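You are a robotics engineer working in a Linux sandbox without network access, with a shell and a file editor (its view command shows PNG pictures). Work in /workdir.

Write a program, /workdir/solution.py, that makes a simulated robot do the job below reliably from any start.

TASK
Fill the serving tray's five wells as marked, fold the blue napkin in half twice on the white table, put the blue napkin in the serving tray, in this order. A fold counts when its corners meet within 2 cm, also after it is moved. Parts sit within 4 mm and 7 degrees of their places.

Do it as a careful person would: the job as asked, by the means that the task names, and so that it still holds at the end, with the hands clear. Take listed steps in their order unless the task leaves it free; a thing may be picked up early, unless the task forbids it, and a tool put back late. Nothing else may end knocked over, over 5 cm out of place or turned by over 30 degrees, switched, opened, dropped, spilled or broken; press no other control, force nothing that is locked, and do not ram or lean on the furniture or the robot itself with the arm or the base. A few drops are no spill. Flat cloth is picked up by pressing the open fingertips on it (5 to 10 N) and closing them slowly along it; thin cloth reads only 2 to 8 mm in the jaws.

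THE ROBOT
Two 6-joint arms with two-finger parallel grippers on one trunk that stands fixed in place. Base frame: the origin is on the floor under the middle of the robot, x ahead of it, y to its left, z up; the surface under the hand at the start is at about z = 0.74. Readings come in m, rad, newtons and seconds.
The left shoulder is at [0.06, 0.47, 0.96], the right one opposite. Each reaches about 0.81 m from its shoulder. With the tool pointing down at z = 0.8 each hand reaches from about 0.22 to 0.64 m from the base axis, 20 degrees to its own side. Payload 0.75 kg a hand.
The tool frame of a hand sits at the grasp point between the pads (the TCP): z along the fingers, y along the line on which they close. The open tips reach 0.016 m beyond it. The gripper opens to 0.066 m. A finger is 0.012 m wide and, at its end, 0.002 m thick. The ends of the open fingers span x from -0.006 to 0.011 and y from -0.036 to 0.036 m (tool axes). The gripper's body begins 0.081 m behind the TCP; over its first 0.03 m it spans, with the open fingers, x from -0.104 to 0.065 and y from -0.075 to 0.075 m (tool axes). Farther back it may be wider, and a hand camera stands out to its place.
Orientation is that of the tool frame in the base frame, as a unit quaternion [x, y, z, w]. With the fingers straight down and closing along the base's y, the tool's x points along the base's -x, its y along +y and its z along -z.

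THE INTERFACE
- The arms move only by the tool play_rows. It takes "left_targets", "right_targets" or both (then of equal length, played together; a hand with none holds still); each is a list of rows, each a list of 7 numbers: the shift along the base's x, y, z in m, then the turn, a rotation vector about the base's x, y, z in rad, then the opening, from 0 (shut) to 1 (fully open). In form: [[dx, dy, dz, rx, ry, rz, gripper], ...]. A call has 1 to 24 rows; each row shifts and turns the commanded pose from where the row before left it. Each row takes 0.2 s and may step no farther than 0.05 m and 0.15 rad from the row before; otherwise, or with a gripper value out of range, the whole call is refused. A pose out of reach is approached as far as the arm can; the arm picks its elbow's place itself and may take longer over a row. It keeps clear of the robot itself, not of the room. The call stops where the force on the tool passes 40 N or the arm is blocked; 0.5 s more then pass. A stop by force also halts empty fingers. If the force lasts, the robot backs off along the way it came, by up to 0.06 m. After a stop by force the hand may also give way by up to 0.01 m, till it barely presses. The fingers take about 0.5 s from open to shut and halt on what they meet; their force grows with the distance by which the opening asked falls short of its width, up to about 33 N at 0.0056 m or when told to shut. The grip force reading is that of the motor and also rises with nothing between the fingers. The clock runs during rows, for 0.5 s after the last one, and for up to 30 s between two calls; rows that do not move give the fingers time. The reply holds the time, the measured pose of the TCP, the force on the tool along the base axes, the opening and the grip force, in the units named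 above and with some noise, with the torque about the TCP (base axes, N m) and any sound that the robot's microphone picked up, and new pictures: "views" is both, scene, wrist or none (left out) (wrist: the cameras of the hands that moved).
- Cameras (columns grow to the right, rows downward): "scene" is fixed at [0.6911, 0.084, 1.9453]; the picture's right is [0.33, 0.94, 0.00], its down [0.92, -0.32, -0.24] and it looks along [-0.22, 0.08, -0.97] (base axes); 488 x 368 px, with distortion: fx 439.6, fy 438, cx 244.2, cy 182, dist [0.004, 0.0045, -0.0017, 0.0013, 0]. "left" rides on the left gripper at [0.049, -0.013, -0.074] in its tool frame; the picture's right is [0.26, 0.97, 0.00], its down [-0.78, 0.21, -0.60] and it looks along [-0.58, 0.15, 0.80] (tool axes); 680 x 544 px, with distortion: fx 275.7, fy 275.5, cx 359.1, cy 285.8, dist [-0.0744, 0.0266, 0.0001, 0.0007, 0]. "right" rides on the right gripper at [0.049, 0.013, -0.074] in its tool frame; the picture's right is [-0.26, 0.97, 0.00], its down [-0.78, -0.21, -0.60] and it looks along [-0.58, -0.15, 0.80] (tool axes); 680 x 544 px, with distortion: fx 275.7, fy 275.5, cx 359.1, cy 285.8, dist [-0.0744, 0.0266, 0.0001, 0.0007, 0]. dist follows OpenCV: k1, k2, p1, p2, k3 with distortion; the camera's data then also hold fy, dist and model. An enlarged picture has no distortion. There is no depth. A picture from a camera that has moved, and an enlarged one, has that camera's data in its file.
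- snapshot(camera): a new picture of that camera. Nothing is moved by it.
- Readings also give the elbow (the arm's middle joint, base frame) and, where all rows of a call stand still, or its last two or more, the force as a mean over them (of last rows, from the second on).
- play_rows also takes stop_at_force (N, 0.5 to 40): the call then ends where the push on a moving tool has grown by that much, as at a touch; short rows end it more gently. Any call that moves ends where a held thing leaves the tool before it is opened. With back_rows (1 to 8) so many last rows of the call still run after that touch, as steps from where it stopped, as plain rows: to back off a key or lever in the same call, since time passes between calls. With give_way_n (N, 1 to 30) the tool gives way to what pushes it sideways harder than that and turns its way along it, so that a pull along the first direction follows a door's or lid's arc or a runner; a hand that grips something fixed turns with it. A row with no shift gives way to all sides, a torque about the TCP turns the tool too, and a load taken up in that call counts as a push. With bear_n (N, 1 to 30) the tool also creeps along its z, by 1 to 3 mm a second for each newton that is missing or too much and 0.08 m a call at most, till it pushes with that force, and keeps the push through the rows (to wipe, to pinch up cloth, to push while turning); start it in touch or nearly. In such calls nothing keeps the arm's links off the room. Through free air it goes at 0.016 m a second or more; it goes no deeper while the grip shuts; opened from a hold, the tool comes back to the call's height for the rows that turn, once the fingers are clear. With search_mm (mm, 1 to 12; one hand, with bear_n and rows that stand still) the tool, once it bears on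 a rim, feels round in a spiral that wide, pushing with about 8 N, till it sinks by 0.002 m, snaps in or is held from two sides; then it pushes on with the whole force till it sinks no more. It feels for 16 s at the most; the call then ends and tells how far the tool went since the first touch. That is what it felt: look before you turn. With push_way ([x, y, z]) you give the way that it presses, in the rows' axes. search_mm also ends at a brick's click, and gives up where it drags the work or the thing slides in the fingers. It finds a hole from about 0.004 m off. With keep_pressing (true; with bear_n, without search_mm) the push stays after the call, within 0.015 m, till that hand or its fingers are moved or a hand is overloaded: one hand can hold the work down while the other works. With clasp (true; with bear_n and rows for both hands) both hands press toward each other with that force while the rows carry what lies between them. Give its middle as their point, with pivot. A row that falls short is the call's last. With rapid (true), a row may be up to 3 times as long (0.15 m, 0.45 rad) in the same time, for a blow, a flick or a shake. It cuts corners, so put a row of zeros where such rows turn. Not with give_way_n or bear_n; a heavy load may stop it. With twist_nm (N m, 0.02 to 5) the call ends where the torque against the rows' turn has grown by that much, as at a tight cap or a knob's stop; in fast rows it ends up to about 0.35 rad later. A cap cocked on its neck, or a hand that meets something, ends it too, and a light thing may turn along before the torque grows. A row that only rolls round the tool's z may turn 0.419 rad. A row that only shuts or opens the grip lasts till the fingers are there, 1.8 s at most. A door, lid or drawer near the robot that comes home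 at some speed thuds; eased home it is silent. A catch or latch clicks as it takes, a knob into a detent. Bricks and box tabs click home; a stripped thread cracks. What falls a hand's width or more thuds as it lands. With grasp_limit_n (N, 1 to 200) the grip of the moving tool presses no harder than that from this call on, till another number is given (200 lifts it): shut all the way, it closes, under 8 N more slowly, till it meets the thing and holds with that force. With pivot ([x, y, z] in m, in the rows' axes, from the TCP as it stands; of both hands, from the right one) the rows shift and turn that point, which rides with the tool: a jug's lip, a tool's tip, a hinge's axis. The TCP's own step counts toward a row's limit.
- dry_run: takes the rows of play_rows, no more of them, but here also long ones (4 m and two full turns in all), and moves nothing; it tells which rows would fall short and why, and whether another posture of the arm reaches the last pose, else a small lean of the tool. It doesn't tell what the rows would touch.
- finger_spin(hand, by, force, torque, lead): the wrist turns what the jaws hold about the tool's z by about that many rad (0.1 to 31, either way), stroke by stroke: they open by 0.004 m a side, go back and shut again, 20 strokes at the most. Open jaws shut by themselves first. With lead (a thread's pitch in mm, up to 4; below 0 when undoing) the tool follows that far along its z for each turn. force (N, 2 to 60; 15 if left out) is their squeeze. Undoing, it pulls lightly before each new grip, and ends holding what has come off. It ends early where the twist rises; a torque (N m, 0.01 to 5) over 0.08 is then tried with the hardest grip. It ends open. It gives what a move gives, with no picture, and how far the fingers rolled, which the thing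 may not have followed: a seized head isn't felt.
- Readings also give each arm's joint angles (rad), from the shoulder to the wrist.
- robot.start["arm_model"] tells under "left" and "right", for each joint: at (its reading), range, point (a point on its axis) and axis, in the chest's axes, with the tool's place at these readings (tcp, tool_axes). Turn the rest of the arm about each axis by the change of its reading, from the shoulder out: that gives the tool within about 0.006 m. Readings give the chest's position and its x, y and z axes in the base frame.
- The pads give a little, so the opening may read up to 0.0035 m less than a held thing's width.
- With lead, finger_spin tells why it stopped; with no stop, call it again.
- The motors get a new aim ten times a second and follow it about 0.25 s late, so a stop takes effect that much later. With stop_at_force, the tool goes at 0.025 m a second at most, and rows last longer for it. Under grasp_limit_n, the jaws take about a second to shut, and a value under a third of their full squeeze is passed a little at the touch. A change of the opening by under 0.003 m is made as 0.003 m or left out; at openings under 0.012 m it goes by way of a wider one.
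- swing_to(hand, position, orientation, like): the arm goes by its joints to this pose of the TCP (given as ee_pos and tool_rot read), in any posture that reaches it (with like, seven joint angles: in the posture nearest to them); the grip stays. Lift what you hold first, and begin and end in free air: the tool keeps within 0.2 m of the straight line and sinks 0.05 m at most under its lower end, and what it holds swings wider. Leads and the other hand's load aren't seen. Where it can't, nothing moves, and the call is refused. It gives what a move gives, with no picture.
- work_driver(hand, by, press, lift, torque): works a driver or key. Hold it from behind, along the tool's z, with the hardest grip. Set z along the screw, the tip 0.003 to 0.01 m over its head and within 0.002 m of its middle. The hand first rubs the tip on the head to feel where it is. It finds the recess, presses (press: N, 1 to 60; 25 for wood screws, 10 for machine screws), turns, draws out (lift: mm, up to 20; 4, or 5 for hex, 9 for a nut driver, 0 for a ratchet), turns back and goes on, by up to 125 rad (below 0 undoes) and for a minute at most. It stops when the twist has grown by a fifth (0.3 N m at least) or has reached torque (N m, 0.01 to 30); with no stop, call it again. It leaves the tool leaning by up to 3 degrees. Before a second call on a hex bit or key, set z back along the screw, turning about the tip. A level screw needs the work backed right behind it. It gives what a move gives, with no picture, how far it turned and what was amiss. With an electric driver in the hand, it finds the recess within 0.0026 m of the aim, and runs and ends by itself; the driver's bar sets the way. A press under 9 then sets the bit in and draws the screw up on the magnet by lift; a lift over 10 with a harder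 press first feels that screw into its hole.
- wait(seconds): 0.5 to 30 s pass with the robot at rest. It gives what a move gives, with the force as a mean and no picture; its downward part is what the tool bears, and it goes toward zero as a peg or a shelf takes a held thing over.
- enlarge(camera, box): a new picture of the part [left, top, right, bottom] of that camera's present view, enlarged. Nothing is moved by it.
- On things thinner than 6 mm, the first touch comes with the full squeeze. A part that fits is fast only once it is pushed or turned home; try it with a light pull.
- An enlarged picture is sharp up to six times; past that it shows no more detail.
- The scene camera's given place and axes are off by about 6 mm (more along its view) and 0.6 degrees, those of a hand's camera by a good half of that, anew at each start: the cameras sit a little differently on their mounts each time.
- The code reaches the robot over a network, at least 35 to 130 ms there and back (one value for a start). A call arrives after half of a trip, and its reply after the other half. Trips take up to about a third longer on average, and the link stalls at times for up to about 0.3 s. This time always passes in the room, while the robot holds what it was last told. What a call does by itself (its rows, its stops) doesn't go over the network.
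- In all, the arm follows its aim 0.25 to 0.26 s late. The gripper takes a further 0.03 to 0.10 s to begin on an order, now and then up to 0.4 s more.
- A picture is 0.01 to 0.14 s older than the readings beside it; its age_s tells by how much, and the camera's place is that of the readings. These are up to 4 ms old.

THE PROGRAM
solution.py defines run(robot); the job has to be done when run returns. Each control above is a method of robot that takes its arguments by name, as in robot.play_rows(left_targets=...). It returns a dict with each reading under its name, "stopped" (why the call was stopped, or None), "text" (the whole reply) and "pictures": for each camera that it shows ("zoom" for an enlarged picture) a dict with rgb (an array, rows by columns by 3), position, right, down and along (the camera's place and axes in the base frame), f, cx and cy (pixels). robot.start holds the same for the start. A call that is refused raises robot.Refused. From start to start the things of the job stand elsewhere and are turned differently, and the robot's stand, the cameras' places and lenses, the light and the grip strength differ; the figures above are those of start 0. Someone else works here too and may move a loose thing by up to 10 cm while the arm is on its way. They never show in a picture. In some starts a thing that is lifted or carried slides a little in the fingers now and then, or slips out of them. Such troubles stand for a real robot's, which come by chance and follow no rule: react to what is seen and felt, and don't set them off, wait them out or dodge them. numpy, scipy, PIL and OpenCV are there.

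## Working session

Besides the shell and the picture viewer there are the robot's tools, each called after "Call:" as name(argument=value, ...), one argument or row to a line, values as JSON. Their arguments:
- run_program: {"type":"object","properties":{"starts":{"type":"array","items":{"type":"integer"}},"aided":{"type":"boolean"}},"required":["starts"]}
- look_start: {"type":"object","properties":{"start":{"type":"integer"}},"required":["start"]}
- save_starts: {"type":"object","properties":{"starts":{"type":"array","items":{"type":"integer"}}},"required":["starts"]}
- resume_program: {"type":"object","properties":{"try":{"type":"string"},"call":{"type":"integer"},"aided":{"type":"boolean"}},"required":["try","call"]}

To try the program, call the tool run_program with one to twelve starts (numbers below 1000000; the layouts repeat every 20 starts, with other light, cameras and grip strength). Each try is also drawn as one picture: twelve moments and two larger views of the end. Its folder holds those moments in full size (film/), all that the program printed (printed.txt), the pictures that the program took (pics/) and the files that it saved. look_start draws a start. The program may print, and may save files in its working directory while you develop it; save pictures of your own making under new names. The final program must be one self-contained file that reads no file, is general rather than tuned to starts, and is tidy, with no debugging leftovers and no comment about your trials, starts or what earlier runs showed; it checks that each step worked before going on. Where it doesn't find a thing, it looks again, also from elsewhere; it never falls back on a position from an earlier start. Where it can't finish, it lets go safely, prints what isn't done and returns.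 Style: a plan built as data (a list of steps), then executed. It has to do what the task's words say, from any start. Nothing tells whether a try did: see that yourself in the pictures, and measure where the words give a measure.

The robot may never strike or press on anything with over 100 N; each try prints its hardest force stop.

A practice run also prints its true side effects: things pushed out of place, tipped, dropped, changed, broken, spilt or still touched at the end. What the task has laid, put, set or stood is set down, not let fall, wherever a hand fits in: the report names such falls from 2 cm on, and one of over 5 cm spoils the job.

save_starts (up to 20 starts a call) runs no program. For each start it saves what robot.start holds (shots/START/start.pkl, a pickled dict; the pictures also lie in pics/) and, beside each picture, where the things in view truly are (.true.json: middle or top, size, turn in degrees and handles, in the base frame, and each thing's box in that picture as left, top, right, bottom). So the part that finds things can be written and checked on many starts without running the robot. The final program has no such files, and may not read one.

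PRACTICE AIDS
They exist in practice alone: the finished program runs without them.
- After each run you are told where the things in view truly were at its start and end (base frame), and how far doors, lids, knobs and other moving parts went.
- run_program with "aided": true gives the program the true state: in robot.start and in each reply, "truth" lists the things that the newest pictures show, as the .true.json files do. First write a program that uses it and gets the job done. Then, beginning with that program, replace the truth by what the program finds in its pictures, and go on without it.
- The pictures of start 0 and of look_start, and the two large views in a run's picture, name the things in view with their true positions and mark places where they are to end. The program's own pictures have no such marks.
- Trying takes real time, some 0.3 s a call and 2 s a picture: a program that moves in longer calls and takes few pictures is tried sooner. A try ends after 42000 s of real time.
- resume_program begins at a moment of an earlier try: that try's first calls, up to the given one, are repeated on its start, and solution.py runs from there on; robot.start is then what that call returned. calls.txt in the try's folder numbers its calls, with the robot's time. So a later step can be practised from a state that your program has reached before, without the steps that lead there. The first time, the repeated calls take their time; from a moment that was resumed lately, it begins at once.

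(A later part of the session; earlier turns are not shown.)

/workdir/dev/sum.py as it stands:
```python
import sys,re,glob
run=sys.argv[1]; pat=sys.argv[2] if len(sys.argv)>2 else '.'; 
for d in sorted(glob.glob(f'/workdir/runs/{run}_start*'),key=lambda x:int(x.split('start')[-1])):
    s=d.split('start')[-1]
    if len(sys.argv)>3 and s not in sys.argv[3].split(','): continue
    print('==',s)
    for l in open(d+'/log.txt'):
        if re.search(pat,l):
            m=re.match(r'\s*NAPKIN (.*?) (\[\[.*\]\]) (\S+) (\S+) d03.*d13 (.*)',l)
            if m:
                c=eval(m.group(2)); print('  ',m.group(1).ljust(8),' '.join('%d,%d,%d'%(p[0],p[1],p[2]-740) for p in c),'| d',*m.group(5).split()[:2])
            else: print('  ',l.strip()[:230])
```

Call:
run_program(
  starts=[227,247,267,287,307,327,347,254,274,236,81,4],
  aided=true,
)

```text
start 227: the program ran to its end; ended at 297 s after 157 calls; force stops 0; side effects: none; picture: runs/059_start227/film.png
truly, at the start (base frame, m): serving tray middle [0.461, 0.385, 0.756], turned 177.0 degrees; juice glass middle [0.377, 0.399, 0.786], turned 177.0 degrees; green dip pot middle [0.427, 0.492, 0.769], turned 177.0 degrees; yellow butter pot middle [0.526, 0.487, 0.767], turned 177.0 degrees; white salt shaker middle [0.557, 0.39, 0.773], turned 177.0 degrees; black pepper shaker middle [0.472, 0.394, 0.773], turned 177.0 degrees; blue napkin middle [0.481, -0.078, 0.74], its own corners [[0.306, 0.119, 0.741], [0.288, -0.244, 0.741], [0.647, -0.268, 0.741], [0.665, 0.094, 0.741]], 100% lying open; white table top [0.57, 0.13, 0.74], turned -90.0 degrees; serving tray top [0.463, 0.426, 0.746], turned 177.0 degrees
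truly, at the end (base frame, m): serving tray middle [0.461, 0.385, 0.756], turned 177.0 degrees; juice glass middle [0.566, 0.251, 0.798], turned 179.0 degrees; green dip pot middle [0.497, 0.255, 0.781], turned 142.0 degrees; yellow butter pot middle [0.434, 0.258, 0.779], turned 152.0 degrees; white salt shaker middle [0.382, 0.262, 0.785], turned 151.0 degrees; black pepper shaker middle [0.334, 0.263, 0.785], turned 153.0 degrees; blue napkin middle [0.421, 0.419, 0.75], its own corners [[0.503, 0.328, 0.748], [0.5, 0.326, 0.747], [0.501, 0.327, 0.747], [0.495, 0.328, 0.748]], 26% lying open; white table top [0.57, 0.13, 0.74], turned -90.0 degrees; serving tray top [0.463, 0.426, 0.746], turned 177.0 degrees; yellow screw cap middle [0.33, -0.493, 0.757], turned 0.0 degrees; red screw cap middle [0.33, -0.428, 0.757], turned 0.0 degrees; blue screw cap middle [0.33, -0.558, 0.757], turned 0.0 degrees; green screw cap middle [0.33, -0.623, 0.757], turned 0.0 degrees; white dripper middle [0.405, -0.501, 0.76], turned 0.0 degrees; white dripper middle [0.405, -0.549, 0.76], turned 0.0 degrees; dripper stand middle [0.405, -0.525, 0.748], turned -90.0 degrees

start 247: the program ran to its end; ended at 248 s after 121 calls; force stops 0; side effects: none; picture: runs/059_start247/film.png
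truly, at the start (base frame, m): serving tray middle [0.461, 0.385, 0.756], turned 177.0 degrees; juice glass middle [0.377, 0.399, 0.786], turned 177.0 degrees; green dip pot middle [0.427, 0.492, 0.769], turned 177.0 degrees; yellow butter pot middle [0.526, 0.487, 0.767], turned 177.0 degrees; white salt shaker middle [0.557, 0.39, 0.773], turned 177.0 degrees; black pepper shaker middle [0.472, 0.394, 0.773], turned 177.0 degrees; blue napkin middle [0.481, -0.078, 0.74], its own corners [[0.306, 0.119, 0.741], [0.288, -0.244, 0.741], [0.647, -0.268, 0.741], [0.665, 0.094, 0.741]], 100% lying open; white table top [0.57, 0.13, 0.74], turned -90.0 degrees; serving tray top [0.463, 0.426, 0.746], turned 177.0 degrees
truly, at the end (base frame, m): serving tray middle [0.461, 0.385, 0.756], turned 177.0 degrees; juice glass middle [0.566, 0.251, 0.798], turned 179.0 degrees; green dip pot middle [0.497, 0.255, 0.781], turned 139.0 degrees; white salt shaker middle [0.381, 0.262, 0.785], turned 152.0 degrees; black pepper shaker middle [0.334, 0.263, 0.785], turned 162.0 degrees; blue napkin middle [0.454, -0.005, 0.744], its own corners [[0.565, -0.063, 0.742], [0.558, -0.063, 0.741], [0.56, -0.067, 0.742], [0.555, -0.067, 0.743]], 27% lying open; white table top [0.57, 0.13, 0.74], turned -90.0 degrees; serving tray top [0.463, 0.426, 0.746], turned 177.0 degrees; yellow screw cap middle [0.33, -0.493, 0.757], turned 0.0 degrees; blue screw cap middle [0.33, -0.558, 0.757], turned 0.0 degrees; red screw cap middle [0.33, -0.428, 0.757], turned 0.0 degrees; green screw cap middle [0.33, -0.623, 0.757], turned 0.0 degrees; white dripper middle [0.405, -0.501, 0.76], turned 0.0 degrees; white dripper middle [0.405, -0.549, 0.76], turned 0.0 degrees; white dripper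 middle [0.405, -0.453, 0.76], turned 0.0 degrees; dripper stand middle [0.405, -0.525, 0.748], turned -90.0 degrees

start 267: the program ran to its end; ended at 315 s after 167 calls; force stops 0; side effects: none; picture: runs/059_start267/film.png
truly, at the start (base frame, m): serving tray middle [0.461, 0.385, 0.756], turned 177.0 degrees; juice glass middle [0.377, 0.399, 0.786], turned 177.0 degrees; green dip pot middle [0.427, 0.492, 0.769], turned 177.0 degrees; yellow butter pot middle [0.526, 0.487, 0.767], turned 177.0 degrees; white salt shaker middle [0.557, 0.39, 0.773], turned 177.0 degrees; black pepper shaker middle [0.472, 0.394, 0.773], turned 177.0 degrees; blue napkin middle [0.481, -0.078, 0.74], its own corners [[0.306, 0.119, 0.741], [0.288, -0.244, 0.741], [0.647, -0.268, 0.741], [0.665, 0.094, 0.741]], 100% lying open; white table top [0.57, 0.13, 0.74], turned -90.0 degrees; serving tray top [0.463, 0.426, 0.746], turned 177.0 degrees
truly, at the end (base frame, m): serving tray middle [0.461, 0.385, 0.756], turned 177.0 degrees; juice glass middle [0.568, 0.251, 0.798], turned 165.0 degrees; green dip pot middle [0.497, 0.256, 0.781], turned 142.0 degrees; yellow butter pot middle [0.434, 0.258, 0.779], turned 152.0 degrees; white salt shaker middle [0.382, 0.262, 0.785], turned 152.0 degrees; black pepper shaker middle [0.333, 0.263, 0.785], turned 142.0 degrees; blue napkin middle [0.421, 0.42, 0.75], its own corners [[0.508, 0.33, 0.747], [0.497, 0.323, 0.747], [0.497, 0.326, 0.748], [0.494, 0.327, 0.749]], 26% lying open; white table top [0.57, 0.13, 0.74], turned -90.0 degrees; serving tray top [0.463, 0.426, 0.746], turned 177.0 degrees; yellow screw cap middle [0.33, -0.493, 0.757], turned 0.0 degrees; blue screw cap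 middle [0.33, -0.558, 0.757], turned 0.0 degrees; red screw cap middle [0.33, -0.428, 0.757], turned 0.0 degrees; green screw cap middle [0.33, -0.623, 0.757], turned 0.0 degrees; white dripper middle [0.405, -0.501, 0.76], turned 0.0 degrees; white dripper middle [0.405, -0.453, 0.76], turned 0.0 degrees; white dripper middle [0.405, -0.549, 0.76], turned 0.0 degrees

start 287: the program ran to its end; ended at 355 s after 189 calls; force stops 0; side effects: none; picture: runs/059_start287/film.png
truly, at the start (base frame, m): serving tray middle [0.461, 0.385, 0.756], turned 177.0 degrees; juice glass middle [0.377, 0.399, 0.786], turned 177.0 degrees; green dip pot middle [0.427, 0.492, 0.769], turned 177.0 degrees; yellow butter pot middle [0.526, 0.487, 0.767], turned 177.0 degrees; white salt shaker middle [0.557, 0.39, 0.773], turned 177.0 degrees; black pepper shaker middle [0.472, 0.394, 0.773], turned 177.0 degrees; blue napkin middle [0.481, -0.078, 0.74], its own corners [[0.306, 0.119, 0.741], [0.288, -0.244, 0.741], [0.647, -0.268, 0.741], [0.665, 0.094, 0.741]], 100% lying open; white table top [0.57, 0.13, 0.74], turned -90.0 degrees; serving tray top [0.463, 0.426, 0.746], turned 177.0 degrees
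truly, at the end (base frame, m): serving tray middle [0.46, 0.385, 0.756], turned 177.0 degrees; juice glass middle [0.564, 0.251, 0.798], turned 177.0 degrees; green dip pot middle [0.496, 0.255, 0.781], turned 137.0 degrees; yellow butter pot middle [0.434, 0.257, 0.779], turned 152.0 degrees; white salt shaker middle [0.381, 0.26, 0.785], turned 152.0 degrees; black pepper shaker middle [0.334, 0.263, 0.785], turned 165.0 degrees; blue napkin middle [0.429, 0.419, 0.75], its own corners [[0.516, 0.332, 0.749], [0.513, 0.33, 0.747], [0.513, 0.33, 0.748], [0.508, 0.333, 0.749]], 27% lying open; white table top [0.57, 0.13, 0.74], turned -90.0 degrees; serving tray top [0.463, 0.426, 0.746], turned 177.0 degrees; yellow screw cap middle [0.33, -0.493, 0.757], turned 0.0 degrees; blue screw cap middle [0.33, -0.558, 0.757], turned 0.0 degrees; red screw cap middle [0.33, -0.428, 0.757], turned 0.0 degrees; green screw cap middle [0.33, -0.623, 0.757], turned 0.0 degrees; white dripper middle [0.405, -0.501, 0.76], turned 0.0 degrees; white dripper middle [0.405, -0.549, 0.76], turned 0.0 degrees; dripper stand middle [0.405, -0.525, 0.748], turned -90.0 degrees
Trying again: the dip pot or the tray has moved.

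start 307: the program ran to its end; ended at 306 s after 159 calls; force stops 0; side effects: none; picture: runs/059_start307/film.png
truly, at the start (base frame, m): serving tray middle [0.461, 0.385, 0.756], turned 177.0 degrees; juice glass middle [0.377, 0.399, 0.786], turned 177.0 degrees; green dip pot middle [0.427, 0.492, 0.769], turned 177.0 degrees; yellow butter pot middle [0.526, 0.487, 0.767], turned 177.0 degrees; white salt shaker middle [0.557, 0.39, 0.773], turned 177.0 degrees; black pepper shaker middle [0.472, 0.394, 0.773], turned 177.0 degrees; blue napkin middle [0.481, -0.078, 0.74], its own corners [[0.306, 0.119, 0.741], [0.288, -0.244, 0.741], [0.647, -0.268, 0.741], [0.665, 0.094, 0.741]], 100% lying open; white table top [0.57, 0.13, 0.74], turned -90.0 degrees; serving tray top [0.463, 0.426, 0.746], turned 177.0 degrees
truly, at the end (base frame, m): serving tray middle [0.461, 0.385, 0.756], turned 177.0 degrees; juice glass middle [0.566, 0.25, 0.798], turned 165.0 degrees; green dip pot middle [0.497, 0.255, 0.781], turned 106.0 degrees; yellow butter pot middle [0.436, 0.258, 0.779], turned 141.0 degrees; white salt shaker middle [0.382, 0.26, 0.785], turned 155.0 degrees; black pepper shaker middle [0.335, 0.264, 0.785], turned 152.0 degrees; blue napkin middle [0.419, 0.421, 0.75], its own corners [[0.505, 0.328, 0.747], [0.49, 0.322, 0.747], [0.491, 0.323, 0.747], [0.487, 0.325, 0.748]], 26% lying open; white table top [0.57, 0.13, 0.74], turned -90.0 degrees; serving tray top [0.463, 0.426, 0.746], turned 177.0 degrees; yellow screw cap middle [0.33, -0.493, 0.757], turned 0.0 degrees; blue screw cap middle [0.33, -0.558, 0.757], turned 0.0 degrees; red screw cap middle [0.33, -0.428, 0.757], turned 0.0 degrees; green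 screw cap middle [0.33, -0.623, 0.757], turned 0.0 degrees; white dripper middle [0.405, -0.501, 0.76], turned 0.0 degrees; white dripper middle [0.405, -0.549, 0.76], turned 0.0 degrees; white dripper middle [0.405, -0.453, 0.76], turned 0.0 degrees

start 327: the program ran to its end; ended at 351 s after 188 calls; force stops 0; side effects: none; picture: runs/059_start327/film.png
truly, at the start (base frame, m): serving tray middle [0.461, 0.385, 0.756], turned 177.0 degrees; juice glass middle [0.377, 0.399, 0.786], turned 177.0 degrees; green dip pot middle [0.427, 0.492, 0.769], turned 177.0 degrees; yellow butter pot middle [0.526, 0.487, 0.767], turned 177.0 degrees; white salt shaker middle [0.557, 0.39, 0.773], turned 177.0 degrees; black pepper shaker middle [0.472, 0.394, 0.773], turned 177.0 degrees; blue napkin middle [0.481, -0.078, 0.74], its own corners [[0.306, 0.119, 0.741], [0.288, -0.244, 0.741], [0.647, -0.268, 0.741], [0.665, 0.094, 0.741]], 100% lying open; white table top [0.57, 0.13, 0.74], turned -90.0 degrees; serving tray top [0.463, 0.426, 0.746], turned 177.0 degrees
truly, at the end (base frame, m): serving tray middle [0.461, 0.385, 0.756], turned 177.0 degrees; juice glass middle [0.567, 0.25, 0.798], turned 179.0 degrees; green dip pot middle [0.498, 0.254, 0.781], turned 139.0 degrees; yellow butter pot middle [0.434, 0.257, 0.779], turned 152.0 degrees; white salt shaker middle [0.382, 0.262, 0.785], turned 159.0 degrees; black pepper shaker middle [0.332, 0.263, 0.785], turned 153.0 degrees; blue napkin middle [0.417, 0.41, 0.75], its own corners [[0.514, 0.328, 0.747], [0.489, 0.32, 0.747], [0.49, 0.316, 0.748], [0.487, 0.309, 0.75]], 27% lying open; white table top [0.57, 0.13, 0.74], turned -90.0 degrees; serving tray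 top [0.463, 0.426, 0.746], turned 177.0 degrees; yellow screw cap middle [0.33, -0.493, 0.757], turned 0.0 degrees; blue screw cap middle [0.33, -0.558, 0.757], turned 0.0 degrees; red screw cap middle [0.33, -0.428, 0.757], turned 0.0 degrees; green screw cap middle [0.33, -0.623, 0.757], turned 0.0 degrees; white dripper middle [0.405, -0.501, 0.76], turned 0.0 degrees; white dripper middle [0.405, -0.549, 0.76], turned 0.0 degrees; dripper stand middle [0.405, -0.525, 0.748], turned -90.0 degrees

start 347: the program ran to its end; ended at 408 s after 203 calls; force stops 0; side effects: none; picture: runs/059_start347/film.png
truly, at the start (base frame, m): serving tray middle [0.461, 0.385, 0.756], turned 177.0 degrees; juice glass middle [0.377, 0.399, 0.786], turned 177.0 degrees; green dip pot middle [0.427, 0.492, 0.769], turned 177.0 degrees; yellow butter pot middle [0.526, 0.487, 0.767], turned 177.0 degrees; white salt shaker middle [0.557, 0.39, 0.773], turned 177.0 degrees; black pepper shaker middle [0.472, 0.394, 0.773], turned 177.0 degrees; blue napkin middle [0.481, -0.078, 0.74], its own corners [[0.306, 0.119, 0.741], [0.288, -0.244, 0.741], [0.647, -0.268, 0.741], [0.665, 0.094, 0.741]], 100% lying open; white table top [0.57, 0.13, 0.74], turned -90.0 degrees; serving tray top [0.463, 0.426, 0.746], turned 177.0 degrees
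truly, at the end (base frame, m): serving tray middle [0.461, 0.385, 0.756], turned 177.0 degrees; juice glass middle [0.566, 0.253, 0.798], turned 162.0 degrees; green dip pot middle [0.499, 0.255, 0.781], turned 114.0 degrees; yellow butter pot middle [0.434, 0.257, 0.779], turned 154.0 degrees; white salt shaker middle [0.381, 0.262, 0.785], turned 149.0 degrees; black pepper shaker middle [0.333, 0.263, 0.785], turned 150.0 degrees; blue napkin middle [0.425, 0.419, 0.75], its own corners [[0.508, 0.33, 0.748], [0.504, 0.325, 0.747], [0.506, 0.329, 0.747], [0.496, 0.328, 0.749]], 26% lying open; white table top [0.57, 0.13, 0.74], turned -90.0 degrees; serving tray top [0.463, 0.426, 0.746], turned 177.0 degrees; yellow screw cap middle [0.33, -0.493, 0.757], turned 0.0 degrees; blue screw cap middle [0.33, -0.558, 0.757], turned 0.0 degrees; red screw cap middle [0.33, -0.428, 0.757], turned 0.0 degrees; green screw cap middle [0.33, -0.623, 0.757], turned 0.0 degrees; white dripper middle [0.405, -0.501, 0.76], turned 0.0 degrees; white dripper middle [0.405, -0.549, 0.76], turned 0.0 degrees; white dripper middle [0.405, -0.453, 0.76], turned 0.0 degrees
Trying again: the dip pot or the tray has moved.
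Trying again: the dip pot or the tray has moved.

start 254: the program ran to its end; ended at 364 s after 199 calls; force stops 0; side effects: none; picture: runs/059_start254/film.png
truly, at the start (base frame, m): serving tray middle [0.528, 0.38, 0.756], turned -174.0 degrees; juice glass middle [0.442, 0.38, 0.786], turned -174.0 degrees; green dip pot middle [0.476, 0.48, 0.769], turned -174.0 degrees; yellow butter pot middle [0.576, 0.491, 0.767], turned -174.0 degrees; white salt shaker middle [0.621, 0.4, 0.773], turned -174.0 degrees; black pepper shaker middle [0.537, 0.391, 0.773], turned -174.0 degrees; blue napkin middle [0.434, -0.046, 0.74], its own corners [[0.232, 0.123, 0.741], [0.268, -0.239, 0.741], [0.627, -0.209, 0.741], [0.59, 0.152, 0.741]], 100% lying open; white table top [0.52, 0.13, 0.74], turned -90.0 degrees; serving tray top [0.523, 0.421, 0.746], turned -174.0 degrees
truly, at the end (base frame, m): serving tray middle [0.528, 0.38, 0.756], turned -174.0 degrees; juice glass middle [0.653, 0.266, 0.798], turned -164.0 degrees; green dip pot middle [0.584, 0.258, 0.781], turned 150.0 degrees; yellow butter pot middle [0.523, 0.249, 0.779], turned 162.0 degrees; white salt shaker middle [0.47, 0.245, 0.785], turned 161.0 degrees; black pepper shaker middle [0.42, 0.239, 0.785], turned 162.0 degrees; blue napkin middle [0.49, 0.408, 0.75], its own corners [[0.597, 0.341, 0.748], [0.585, 0.33, 0.747], [0.584, 0.329, 0.747], [0.586, 0.341, 0.748]], 27% lying open; white table top [0.52, 0.13, 0.74], turned -90.0 degrees; serving tray top [0.523, 0.421, 0.746], turned -174.0 degrees; yellow screw cap middle [0.28, -0.493, 0.757], turned 0.0 degrees; blue screw cap middle [0.28, -0.558, 0.757], turned 0.0 degrees; red screw cap middle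 [0.28, -0.428, 0.757], turned 0.0 degrees; white dripper middle [0.355, -0.501, 0.76], turned 0.0 degrees; white dripper middle [0.355, -0.549, 0.76], turned 0.0 degrees; white dripper middle [0.355, -0.453, 0.76], turned 0.0 degrees; green screw cap middle [0.28, -0.623, 0.757], turned 0.0 degrees
Trying again: the juice glass or the tray has moved.

start 274: the program ran to its end; ended at 441 s after 207 calls; force stops 0; side effects: none; picture: runs/059_start274/film.png
truly, at the start (base frame, m): serving tray middle [0.528, 0.38, 0.756], turned -174.0 degrees; juice glass middle [0.442, 0.38, 0.786], turned -174.0 degrees; green dip pot middle [0.476, 0.48, 0.769], turned -174.0 degrees; yellow butter pot middle [0.576, 0.491, 0.767], turned -174.0 degrees; white salt shaker middle [0.621, 0.4, 0.773], turned -174.0 degrees; black pepper shaker middle [0.537, 0.391, 0.773], turned -174.0 degrees; blue napkin middle [0.434, -0.046, 0.74], its own corners [[0.232, 0.123, 0.741], [0.268, -0.239, 0.741], [0.627, -0.209, 0.741], [0.59, 0.152, 0.741]], 100% lying open; white table top [0.52, 0.13, 0.74], turned -90.0 degrees; serving tray top [0.523, 0.421, 0.746], turned -174.0 degrees
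truly, at the end (base frame, m): serving tray middle [0.528, 0.38, 0.756], turned -174.0 degrees; juice glass middle [0.442, 0.38, 0.786], turned -174.0 degrees; green dip pot middle [0.585, 0.258, 0.781], turned 138.0 degrees; yellow butter pot middle [0.522, 0.249, 0.779], turned 163.0 degrees; white salt shaker middle [0.47, 0.245, 0.785], turned 8.0 degrees; black pepper shaker middle [0.423, 0.238, 0.785], turned 162.0 degrees; blue napkin middle [0.514, 0.408, 0.756], its own corners [[0.622, 0.36, 0.747], [0.614, 0.351, 0.747], [0.614, 0.354, 0.747], [0.611, 0.354, 0.748]], 22% lying open; white table top [0.52, 0.13, 0.74], turned -90.0 degrees; serving tray top [0.523, 0.421, 0.746], turned -174.0 degrees; yellow screw cap middle [0.28, -0.493, 0.757], turned 0.0 degrees; blue screw cap middle [0.28, -0.558, 0.757], turned 0.0 degrees; red screw cap middle [0.28, -0.428, 0.757], turned 0.0 degrees; green screw cap middle [0.28, -0.623, 0.757], turned 0.0 degrees; white dripper middle [0.355, -0.501, 0.76], turned 0.0 degrees; white dripper middle [0.355, -0.549, 0.76], turned 0.0 degrees; white dripper middle [0.355, -0.453, 0.76], turned 0.0 degrees
Trying again: an arm was stopped on its way (stopped in row 7 (left hand): the held thing left the tool; the commanded pose is now the measured one).
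The salt shaker has fallen over.
The salt shaker has fallen over.
The salt shaker has fallen over.
The salt shaker has fallen over.
The salt shaker has fallen over.

start 236: the program ran to its end; ended at 412 s after 222 calls; force stops 0; side effects: none; picture: runs/059_start236/film.png
truly, at the start (base frame, m): serving tray middle [0.528, 0.376, 0.756], turned -81.0 degrees; juice glass middle [0.53, 0.291, 0.786], turned -81.0 degrees; green dip pot middle [0.43, 0.321, 0.769], turned -81.0 degrees; yellow butter pot middle [0.415, 0.42, 0.767], turned -81.0 degrees; white salt shaker middle [0.504, 0.469, 0.773], turned -81.0 degrees; black pepper shaker middle [0.516, 0.385, 0.773], turned -81.0 degrees; blue napkin middle [0.451, -0.076, 0.74], its own corners [[0.287, 0.13, 0.741], [0.25, -0.231, 0.741], [0.607, -0.275, 0.741], [0.644, 0.086, 0.741]], 100% lying open; white table top [0.52, 0.13, 0.74], turned -90.0 degrees; serving tray top [0.487, 0.37, 0.746], turned -81.0 degrees
truly, at the end (base frame, m): serving tray middle [0.528, 0.376, 0.756], turned -81.0 degrees; juice glass middle [0.638, 0.507, 0.798], turned -58.0 degrees; green dip pot middle [0.649, 0.438, 0.781], turned -71.0 degrees; yellow butter pot middle [0.658, 0.376, 0.779], turned 52.0 degrees; white salt shaker middle [0.665, 0.322, 0.785], turned -127.0 degrees; black pepper shaker middle [0.671, 0.275, 0.785], turned -96.0 degrees; blue napkin middle [0.471, 0.355, 0.75], its own corners [[0.564, 0.289, 0.749], [0.559, 0.259, 0.747], [0.559, 0.26, 0.748], [0.554, 0.284, 0.749]], 27% lying open; white table top [0.52, 0.13, 0.74], turned -90.0 degrees; serving tray top [0.487, 0.37, 0.746], turned -81.0 degrees; yellow screw cap middle [0.28, -0.493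, 0.757], turned 0.0 degrees; blue screw cap middle [0.28, -0.558, 0.757], turned 0.0 degrees; red screw cap middle [0.28, -0.428, 0.757], turned 0.0 degrees; white dripper middle [0.355, -0.501, 0.76], turned 0.0 degrees; white dripper middle [0.355, -0.453, 0.76], turned 0.0 degrees; white dripper middle [0.355, -0.549, 0.76], turned 0.0 degrees; green screw cap middle [0.28, -0.623, 0.757], turned 0.0 degrees
Trying again: the pepper shaker is caught on the rim.

start 81: the program ran to its end; ended at 513 s after 237 calls; force stops 0; side effects: none; picture: runs/059_start81/film.png
truly, at the start (base frame, m): serving tray middle [0.503, 0.396, 0.756], turned -98.0 degrees; juice glass middle [0.481, 0.313, 0.786], turned -98.0 degrees; green dip pot middle [0.393, 0.371, 0.769], turned -98.0 degrees; yellow butter pot middle [0.407, 0.47, 0.767], turned -98.0 degrees; white salt shaker middle [0.506, 0.492, 0.773], turned -98.0 degrees; black pepper shaker middle [0.494, 0.407, 0.773], turned -98.0 degrees; blue napkin middle [0.485, -0.081, 0.74], its own corners [[0.329, 0.131, 0.741], [0.28, -0.227, 0.741], [0.633, -0.286, 0.741], [0.685, 0.074, 0.741]], 100% lying open; white table top [0.52, 0.13, 0.74], turned -90.0 degrees; serving tray top [0.462, 0.402, 0.746], turned -98.0 degrees
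truly, at the end (base frame, m): serving tray middle [0.503, 0.396, 0.756], turned -98.0 degrees; juice glass middle [0.646, 0.49, 0.798], turned -65.0 degrees; green dip pot middle [0.637, 0.421, 0.781], turned -100.0 degrees; yellow butter pot middle [0.628, 0.358, 0.779], turned -87.0 degrees; white salt shaker middle [0.62, 0.307, 0.785], turned 175.0 degrees; black pepper shaker middle [0.614, 0.26, 0.785], turned -115.0 degrees; blue napkin middle [0.454, 0.395, 0.749], its own corners [[0.527, 0.293, 0.747], [0.514, 0.291, 0.747], [0.514, 0.29, 0.748], [0.509, 0.29, 0.749]], 27% lying open; white table top [0.52, 0.13, 0.74], turned -90.0 degrees; serving tray top [0.462, 0.402, 0.746], turned -98.0 degrees; yellow screw cap middle [0.28, -0.493, 0.757], turned 0.0 degrees; blue screw cap middle [0.28, -0.558, 0.757], turned 0.0 degrees; red screw cap middle [0.28, -0.428, 0.757], turned 0.0 degrees; white dripper middle [0.355, -0.501, 0.76], turned 0.0 degrees; white dripper middle [0.355, -0.453, 0.76], turned 0.0 degrees; white dripper middle [0.355, -0.549, 0.76], turned 0.0 degrees; dripper stand middle [0.355, -0.525, 0.748], turned -90.0 degrees
Trying again: an arm was stopped on its way (stopped in row 5 (left hand): the held thing left the tool; the commanded pose is now the measured one).
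The salt shaker has fallen over.
The salt shaker has fallen over.
Trying again: an arm was stopped on its way (stopped in row 5 (left hand): the held thing left the tool; the commanded pose is now the measured one).
The salt shaker has fallen over.
The salt shaker has fallen over.

start 4: the program ran to its end; ended at 326 s after 177 calls; force stops 0; side effects: none; picture: runs/059_start4/film.png
truly, at the start (base frame, m): serving tray middle [0.465, 0.354, 0.756], turned -94.0 degrees; juice glass middle [0.45, 0.27, 0.786], turned -94.0 degrees; green dip pot middle [0.358, 0.321, 0.769], turned -94.0 degrees; yellow butter pot middle [0.364, 0.421, 0.767], turned -94.0 degrees; white salt shaker middle [0.461, 0.45, 0.773], turned -94.0 degrees; black pepper shaker middle [0.456, 0.365, 0.773], turned -94.0 degrees; blue napkin middle [0.477, -0.009, 0.74], its own corners [[0.269, 0.152, 0.741], [0.318, -0.206, 0.741], [0.675, -0.165, 0.741], [0.626, 0.194, 0.741]], 100% lying open; white table top [0.57, 0.13, 0.74], turned -90.0 degrees; serving tray top [0.424, 0.357, 0.746], turned -94.0 degrees
truly, at the end (base frame, m): serving tray middle [0.465, 0.354, 0.756], turned -94.0 degrees; juice glass middle [0.599, 0.458, 0.798], turned -68.0 degrees; green dip pot middle [0.596, 0.388, 0.781], turned -93.0 degrees; yellow butter pot middle [0.591, 0.326, 0.779], turned -92.0 degrees; white salt shaker middle [0.589, 0.273, 0.785], turned -105.0 degrees; black pepper shaker middle [0.584, 0.226, 0.785], turned -116.0 degrees; blue napkin middle [0.419, 0.347, 0.749], its own corners [[0.505, 0.257, 0.748], [0.498, 0.255, 0.747], [0.498, 0.254, 0.748], [0.493, 0.255, 0.749]], 26% lying open; white table top [0.57, 0.13, 0.74], turned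 -90.0 degrees; serving tray top [0.424, 0.357, 0.746], turned -94.0 degrees; yellow screw cap middle [0.33, -0.493, 0.757], turned 0.0 degrees; blue screw cap middle [0.33, -0.558, 0.757], turned 0.0 degrees; red screw cap middle [0.33, -0.428, 0.757], turned 0.0 degrees; green screw cap middle [0.33, -0.623, 0.757], turned 0.0 degrees; white dripper middle [0.405, -0.501, 0.76], turned 0.0 degrees; white dripper middle [0.405, -0.549, 0.76], turned 0.0 degrees; white dripper middle [0.405, -0.453, 0.76], turned 0.0 degrees
```

```bash
cd /workdir; python3 dev/sum.py 059 'UPRIGHT|TROUBLE|CRASH|SPREAD (fold1|before|END)|WIDTH' | cut -c1-220
```

```text
== 4
   closed left [0.  1.3 1.4] [-0.1  0.3  0.1] WIDTH 3.6
   closed right [0.1 2.  1.3] [ 0.  -0.1  0.6] WIDTH 2.0
   SPREAD fold1 370 [[3, 367, 1], [0, 3, 1], [0, -3, 1], [-9, 363, 2]] at [529, -281] top 0.761 0.52
   closed right [ 0.9 15.8  4.4] [ 1.9 -2.5  0.9] WIDTH 3.6
   SPREAD before carry 11 [[7, -4, 1], [0, 3, 1], [0, -3, 1], [-3, -7, 2]] at [550, -67] top 0.766 0.26
   closed left [3.1 1.  2.3] [-0.5 -0.1 -0.6] WIDTH 10.4
   SPREAD END 12 [[7, 2, 8], [0, 1, 7], [0, -1, 8], [-5, 1, 9]] at [507, 265] top 0.77 0.26
== 81
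   closed left [ 0.8 -3.7  3.4] [-0.3 -0.5 -0.3] WIDTH 1.7
   closed right [1.3 3.3 2.5] [ 0.2 -0.6  0.8] WIDTH 1.7
   SPREAD fold1 368 [[4, 367, 1], [0, 2, 1], [0, -2, 2], [-6, 364, 2]] at [520, -291] top 0.762 0.51
   closed right [-2.9 14.2  4.8] [ 1.3 -0.9  1.3] WIDTH 2.3
   SPREAD before carry 18 [[12, -12, 1], [0, 2, 1], [0, -2, 2], [1, -16, 1]] at [544, -66] top 0.763 0.26
   closed left [1.5 0.5 2.9] [-0.2 -0.3 -0.1] WIDTH 10.7
   SPREAD END 19 [[13, 2, 7], [0, 1, 7], [0, -1, 8], [-5, 0, 9]] at [512, 287] top 0.769 0.27
== 227
   closed left [-0.1 -2.   2.4] [ 0.  -0.3 -0.2] WIDTH 2.3
   closed right [1.7 2.7 2.4] [ 0.3 -0.4  0.1] WIDTH 2.9
   SPREAD fold1 374 [[0, 371, 1], [0, 3, 1], [0, -3, 1], [-7, 365, 2]] at [532, -314] top 0.761 0.53
   closed right [-2.2 16.4  3.9] [ 1.3 -1.2  1.6] WIDTH 2.7
   SPREAD before carry 8 [[3, -4, 3], [-1, 3, 1], [1, -3, 2], [-3, -6, 2]] at [570, -88] top 0.767 0.27
   closed left [4.2 2.1 3.6] [-0.1 -0.1  0.4] WIDTH 10.8
   UPRIGHT? salt shaker [np.float64(0.83), np.float32(0.69)] [0]
   UPRIGHT? pepper shaker [np.float64(0.75), np.float32(0.75)] [0]
   SPREAD END 8 [[3, 2, 8], [-1, -1, 7], [1, 1, 7], [-6, 2, 8]] at [505, 319] top 0.772 0.26
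== 236
   closed left [0.7 2.1 2.1] [0.4 0.1 0.5] WIDTH 1.9
   closed right [-1.   0.8  2.4] [ 0. -0. -0.] WIDTH 1.9
   SPREAD fold1 370 [[4, 368, 1], [0, 2, 1], [0, -2, 1], [-9, 365, 2]] at [540, -286] top 0.757 0.52
   closed right [-2.4 16.   3.9] [ 1.7 -0.9  1.2] WIDTH 3.5
   SPREAD before carry 10 [[5, 1, 2], [0, 2, 1], [0, -2, 2], [-3, -4, 2]] at [571, -68] top 0.774 0.26
   closed left [4.4 2.1 3.5] [-0.2 -0.1 -0.4] WIDTH 3.8
   SPREAD before carry 12 [[3, 9, 3], [0, 2, 1], [0, -2, 2], [-5, 2, 3]] at [567, -91] top 0.77 0.26
   closed left [4.3 1.3 4.4] [ 0.1 -0.4  0.3] WIDTH 8.6
   SPREAD before carry 15 [[4, 12, 3], [0, 2, 1], [0, -2, 2], [-5, 5, 3]] at [564, -114] top 0.769 0.26
   closed left [8.9 5.2 4. ] [ 0.4 -0.7  0.6] WIDTH 9.2
   SPREAD END 31 [[5, 30, 9], [0, -1, 7], [0, 1, 8], [-5, 25, 9]] at [571, 256] top 0.774 0.27
== 247
   closed left [-1.9 -1.6  2.8] [ 0.1  0.3 -0.4] WIDTH 1.9
   closed right [-1.4 -0.5  2.3] [-0.2 -0.  -0.3] WIDTH 2.6
   SPREAD fold1 369 [[3, 367, 1], [0, 2, 1], [0, -2, 2], [-12, 364, 2]] at [537, -286] top 0.76 0.51
   closed right [-1.3 15.2  3.8] [ 1.7 -0.7  0.7] WIDTH 2.4
   CRASH Traceback (most recent call last):
== 254
   closed left [-0.8  1.   1.9] [0.3 0.1 0.4] WIDTH 1.9
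   closed right [-0.5 -2.3  1.2] [-0.2  0.6 -0.7] WIDTH 1.9
   SPREAD fold1 366 [[5, 365, 1], [1, 1, 1], [-1, -1, 1], [-10, 360, 2]] at [523, -288] top 0.758 0.51
   closed right [-3.9 16.9  3.5] [ 1.8 -0.9  1.7] WIDTH 2.9
   SPREAD before carry 12 [[9, 2, 1], [1, 2, 1], [-1, -2, 1], [-3, -1, 2]] at [540, -75] top 0.766 0.27
   closed left [3.6 0.3 3.7] [-0.4 -0.1 -0.3] WIDTH 10.6
   UPRIGHT? salt shaker [np.float64(0.84), np.float32(0.5)] [0]
   UPRIGHT? pepper shaker [np.float64(0.78), np.float32(0.5)] [0]
   SPREAD END 18 [[13, 12, 8], [1, 1, 7], [-1, -1, 7], [1, 12, 8]] at [587, 335] top 0.772 0.27
== 267
   closed left [-2.4  2.2  3.4] [0.7 0.3 0.2] WIDTH 1.9
   closed right [3.6 3.8 3.1] [ 0.2 -0.6  0.5] WIDTH 4.2
   SPREAD fold1 369 [[3, 367, 1], [1, 2, 1], [-1, -2, 1], [-10, 364, 2]] at [521, -294] top 0.758 0.51
   closed right [-2.2 14.1  4.6] [ 1.4 -1.1  0.9] WIDTH 2.4
   SPREAD before carry 9 [[8, -4, 1], [1, 2, 1], [-1, -2, 1], [-2, -6, 2]] at [548, -79] top 0.766 0.27
   closed left [2.9 1.8 4.3] [-0.3 -0.5 -0.4] WIDTH 10.6
   UPRIGHT? salt shaker [np.float64(0.85), np.float32(0.75)] [0]
   UPRIGHT? salt shaker [np.float64(0.85), np.float32(0.77)] [0]
   UPRIGHT? pepper shaker [np.float64(0.78), np.float32(0.81)] [0]
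   SPREAD END 15 [[11, 6, 7], [0, -2, 7], [0, 2, 8], [-3, 3, 9]] at [491, 323] top 0.769 0.26
== 274
   closed left [-0.5  0.1  0.5] [ 0.1 -0.1 -0. ] WIDTH 2.0
   closed right [ 0.7  0.3 -0. ] [ 0.2 -0.2 -0. ] WIDTH 2.3
   SPREAD fold1 368 [[3, 366, 1], [1, 2, 1], [-1, -2, 1], [-9, 361, 2]] at [532, -266] top 0.76 0.51
   closed right [-1.7 16.1  2.8] [ 2.1 -1.7  1.4] WIDTH 2.3
   SPREAD before carry 11 [[10, -4, 1], [1, 2, 1], [-1, -2, 1], [-1, -6, 1]] at [551, -69] top 0.766 0.26
   closed left [-0.8  3.9  1.7] [ 0.3  0.3 -0.1] WIDTH 10.4
   UPRIGHT? salt shaker [np.float64(0.88), np.float32(0.8)] [0]
   UPRIGHT? pepper shaker [np.float64(0.8), np.float32(0.8)] [0]
   SPREAD END 13 [[8, 7, 7], [0, -2, 7], [0, 2, 7], [-3, 2, 8]] at [631, 371] top 0.806 0.22
== 287
   closed left [-1.3  0.6  3.2] [ 0.2  0.3 -0.2] WIDTH 1.9
   closed right [2.1 2.2 3. ] [ 0.2 -0.3  0.5] WIDTH 2.6
   SPREAD fold1 370 [[7, 368, 1], [1, 2, 1], [-1, -2, 1], [-12, 365, 2]] at [518, -304] top 0.759 0.52
   closed right [-1.2 15.5  3.6] [ 1.6 -1.1  1.1] WIDTH 4.8
   SPREAD before carry 14 [[3, -8, 3], [0, 2, 1], [0, -2, 1], [-8, -10, 2]] at [548, -68] top 0.766 0.26
   closed left [3.1 1.1 3.4] [-0.  -0.4 -0.4] WIDTH 11.1
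   UPRIGHT? salt shaker [np.float64(0.87), np.float32(0.74)] [0]
   UPRIGHT? pepper shaker [np.float64(0.83), np.float32(0.74)] [0]
   SPREAD END 8 [[3, 2, 9], [0, 0, 7], [0, 0, 8], [-5, 3, 9]] at [502, 328] top 0.772 0.27
== 307
   closed left [-0.6 -0.4  2.1] [-0.1  0.  -0.5] WIDTH 1.9
   closed right [3.7 0.1 1.7] [ 0.  -0.3  0.4] WIDTH 1.8
   SPREAD fold1 367 [[7, 366, 1], [-1, 1, 1], [1, -1, 2], [-7, 363, 2]] at [514, -279] top 0.757 0.51
   closed right [-2.7 16.7  3.3] [ 1.6 -1.4  1.2] WIDTH 1.8
   SPREAD before carry 16 [[14, -8, 1], [-1, 1, 1], [1, -1, 2], [2, -11, 1]] at [532, -70] top 0.761 0.26
   closed left [3.5 1.1 3.4] [-0.2 -0.2 -0.4] WIDTH 10.0
   UPRIGHT? salt shaker [np.float64(0.87), np.float32(0.72)] [0]
   UPRIGHT? pepper shaker [np.float64(0.82), np.float32(0.7)] [0]
   SPREAD END 18 [[15, 6, 7], [-1, -1, 7], [1, 1, 7], [-4, 3, 8]] at [478, 334] top 0.769 0.26
== 327
   closed left [0.3 1.8 2.8] [ 0.1  0.1 -0.2] WIDTH 2.3
   closed right [ 0.2 -1.   2.2] [-0.2 -0.   0.3] WIDTH 3.8
   SPREAD fold1 372 [[6, 370, 1], [0, 2, 1], [0, -2, 1], [-7, 365, 2]] at [533, -281] top 0.757 0.52
   closed right [-1.3 14.2  4. ] [ 1.3 -1.4  1.2] WIDTH 1.9
   SPREAD before carry 17 [[12, -11, 1], [0, 2, 1], [0, -2, 1], [0, -12, 1]] at [549, -74] top 0.763 0.27
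   closed left [3.3 1.1 3.2] [-0.3 -0.5 -0.1] WIDTH 9.1
   SPREAD before carry 16 [[12, -10, 1], [0, 1, 1], [0, -1, 1], [0, -11, 1]] at [550, -92] top 0.761 0.26
   closed left [3.3 0.5 3. ] [-0.4  0.1  0.2] WIDTH 9.5
   SPREAD before carry 15 [[14, -6, 1], [1, 2, 1], [-1, -2, 1], [-1, -12, 1]] at [552, -111] top 0.76 0.26
   closed left [8.8 4.3 3.1] [-0.1 -0.3  1. ] WIDTH 8.7
   UPRIGHT? salt shaker [np.float64(0.25), np.float32(0.13)] [24]
   UPRIGHT? salt shaker [np.float64(0.88), np.float32(0.73)] [0]
   UPRIGHT? salt shaker [np.float64(0.88), np.float32(0.71)] [0]
   UPRIGHT? pepper shaker [np.float64(0.84), np.float32(0.73)] [0]
   SPREAD END 34 [[25, 10, 7], [-1, 2, 7], [1, -2, 8], [-3, -9, 10]] at [498, 324] top 0.769 0.27
== 347
   closed left [-1.6 -0.4  2.2] [-0.   0.2 -0.3] WIDTH 1.8
   closed right [ 1.3 -3.1  2.4] [-0.1 -0.2 -0.1] WIDTH 2.3
   SPREAD fold1 369 [[7, 368, 1], [0, 2, 1], [0, -2, 2], [-10, 365, 2]] at [524, -273] top 0.761 0.52
   closed right [-3.4 16.1  3.4] [ 1.4 -1.1  1.3] WIDTH 2.2
   SPREAD before carry 15 [[5, -10, 1], [-1, 2, 1], [1, -2, 2], [-6, -13, 1]] at [547, -56] top 0.765 0.26
   closed left [2.5 0.4 3.1] [-0.4 -0.2  0. ] WIDTH 10.8
   UPRIGHT? salt shaker [np.float64(0.88), np.float32(0.8)] [0]
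   UPRIGHT? pepper shaker [np.float64(0.84), np.float32(0.78)] [0]
   SPREAD END 12 [[3, 3, 8], [-1, -2, 7], [1, 2, 7], [-9, 1, 9]] at [503, 335] top 0.772 0.26
```

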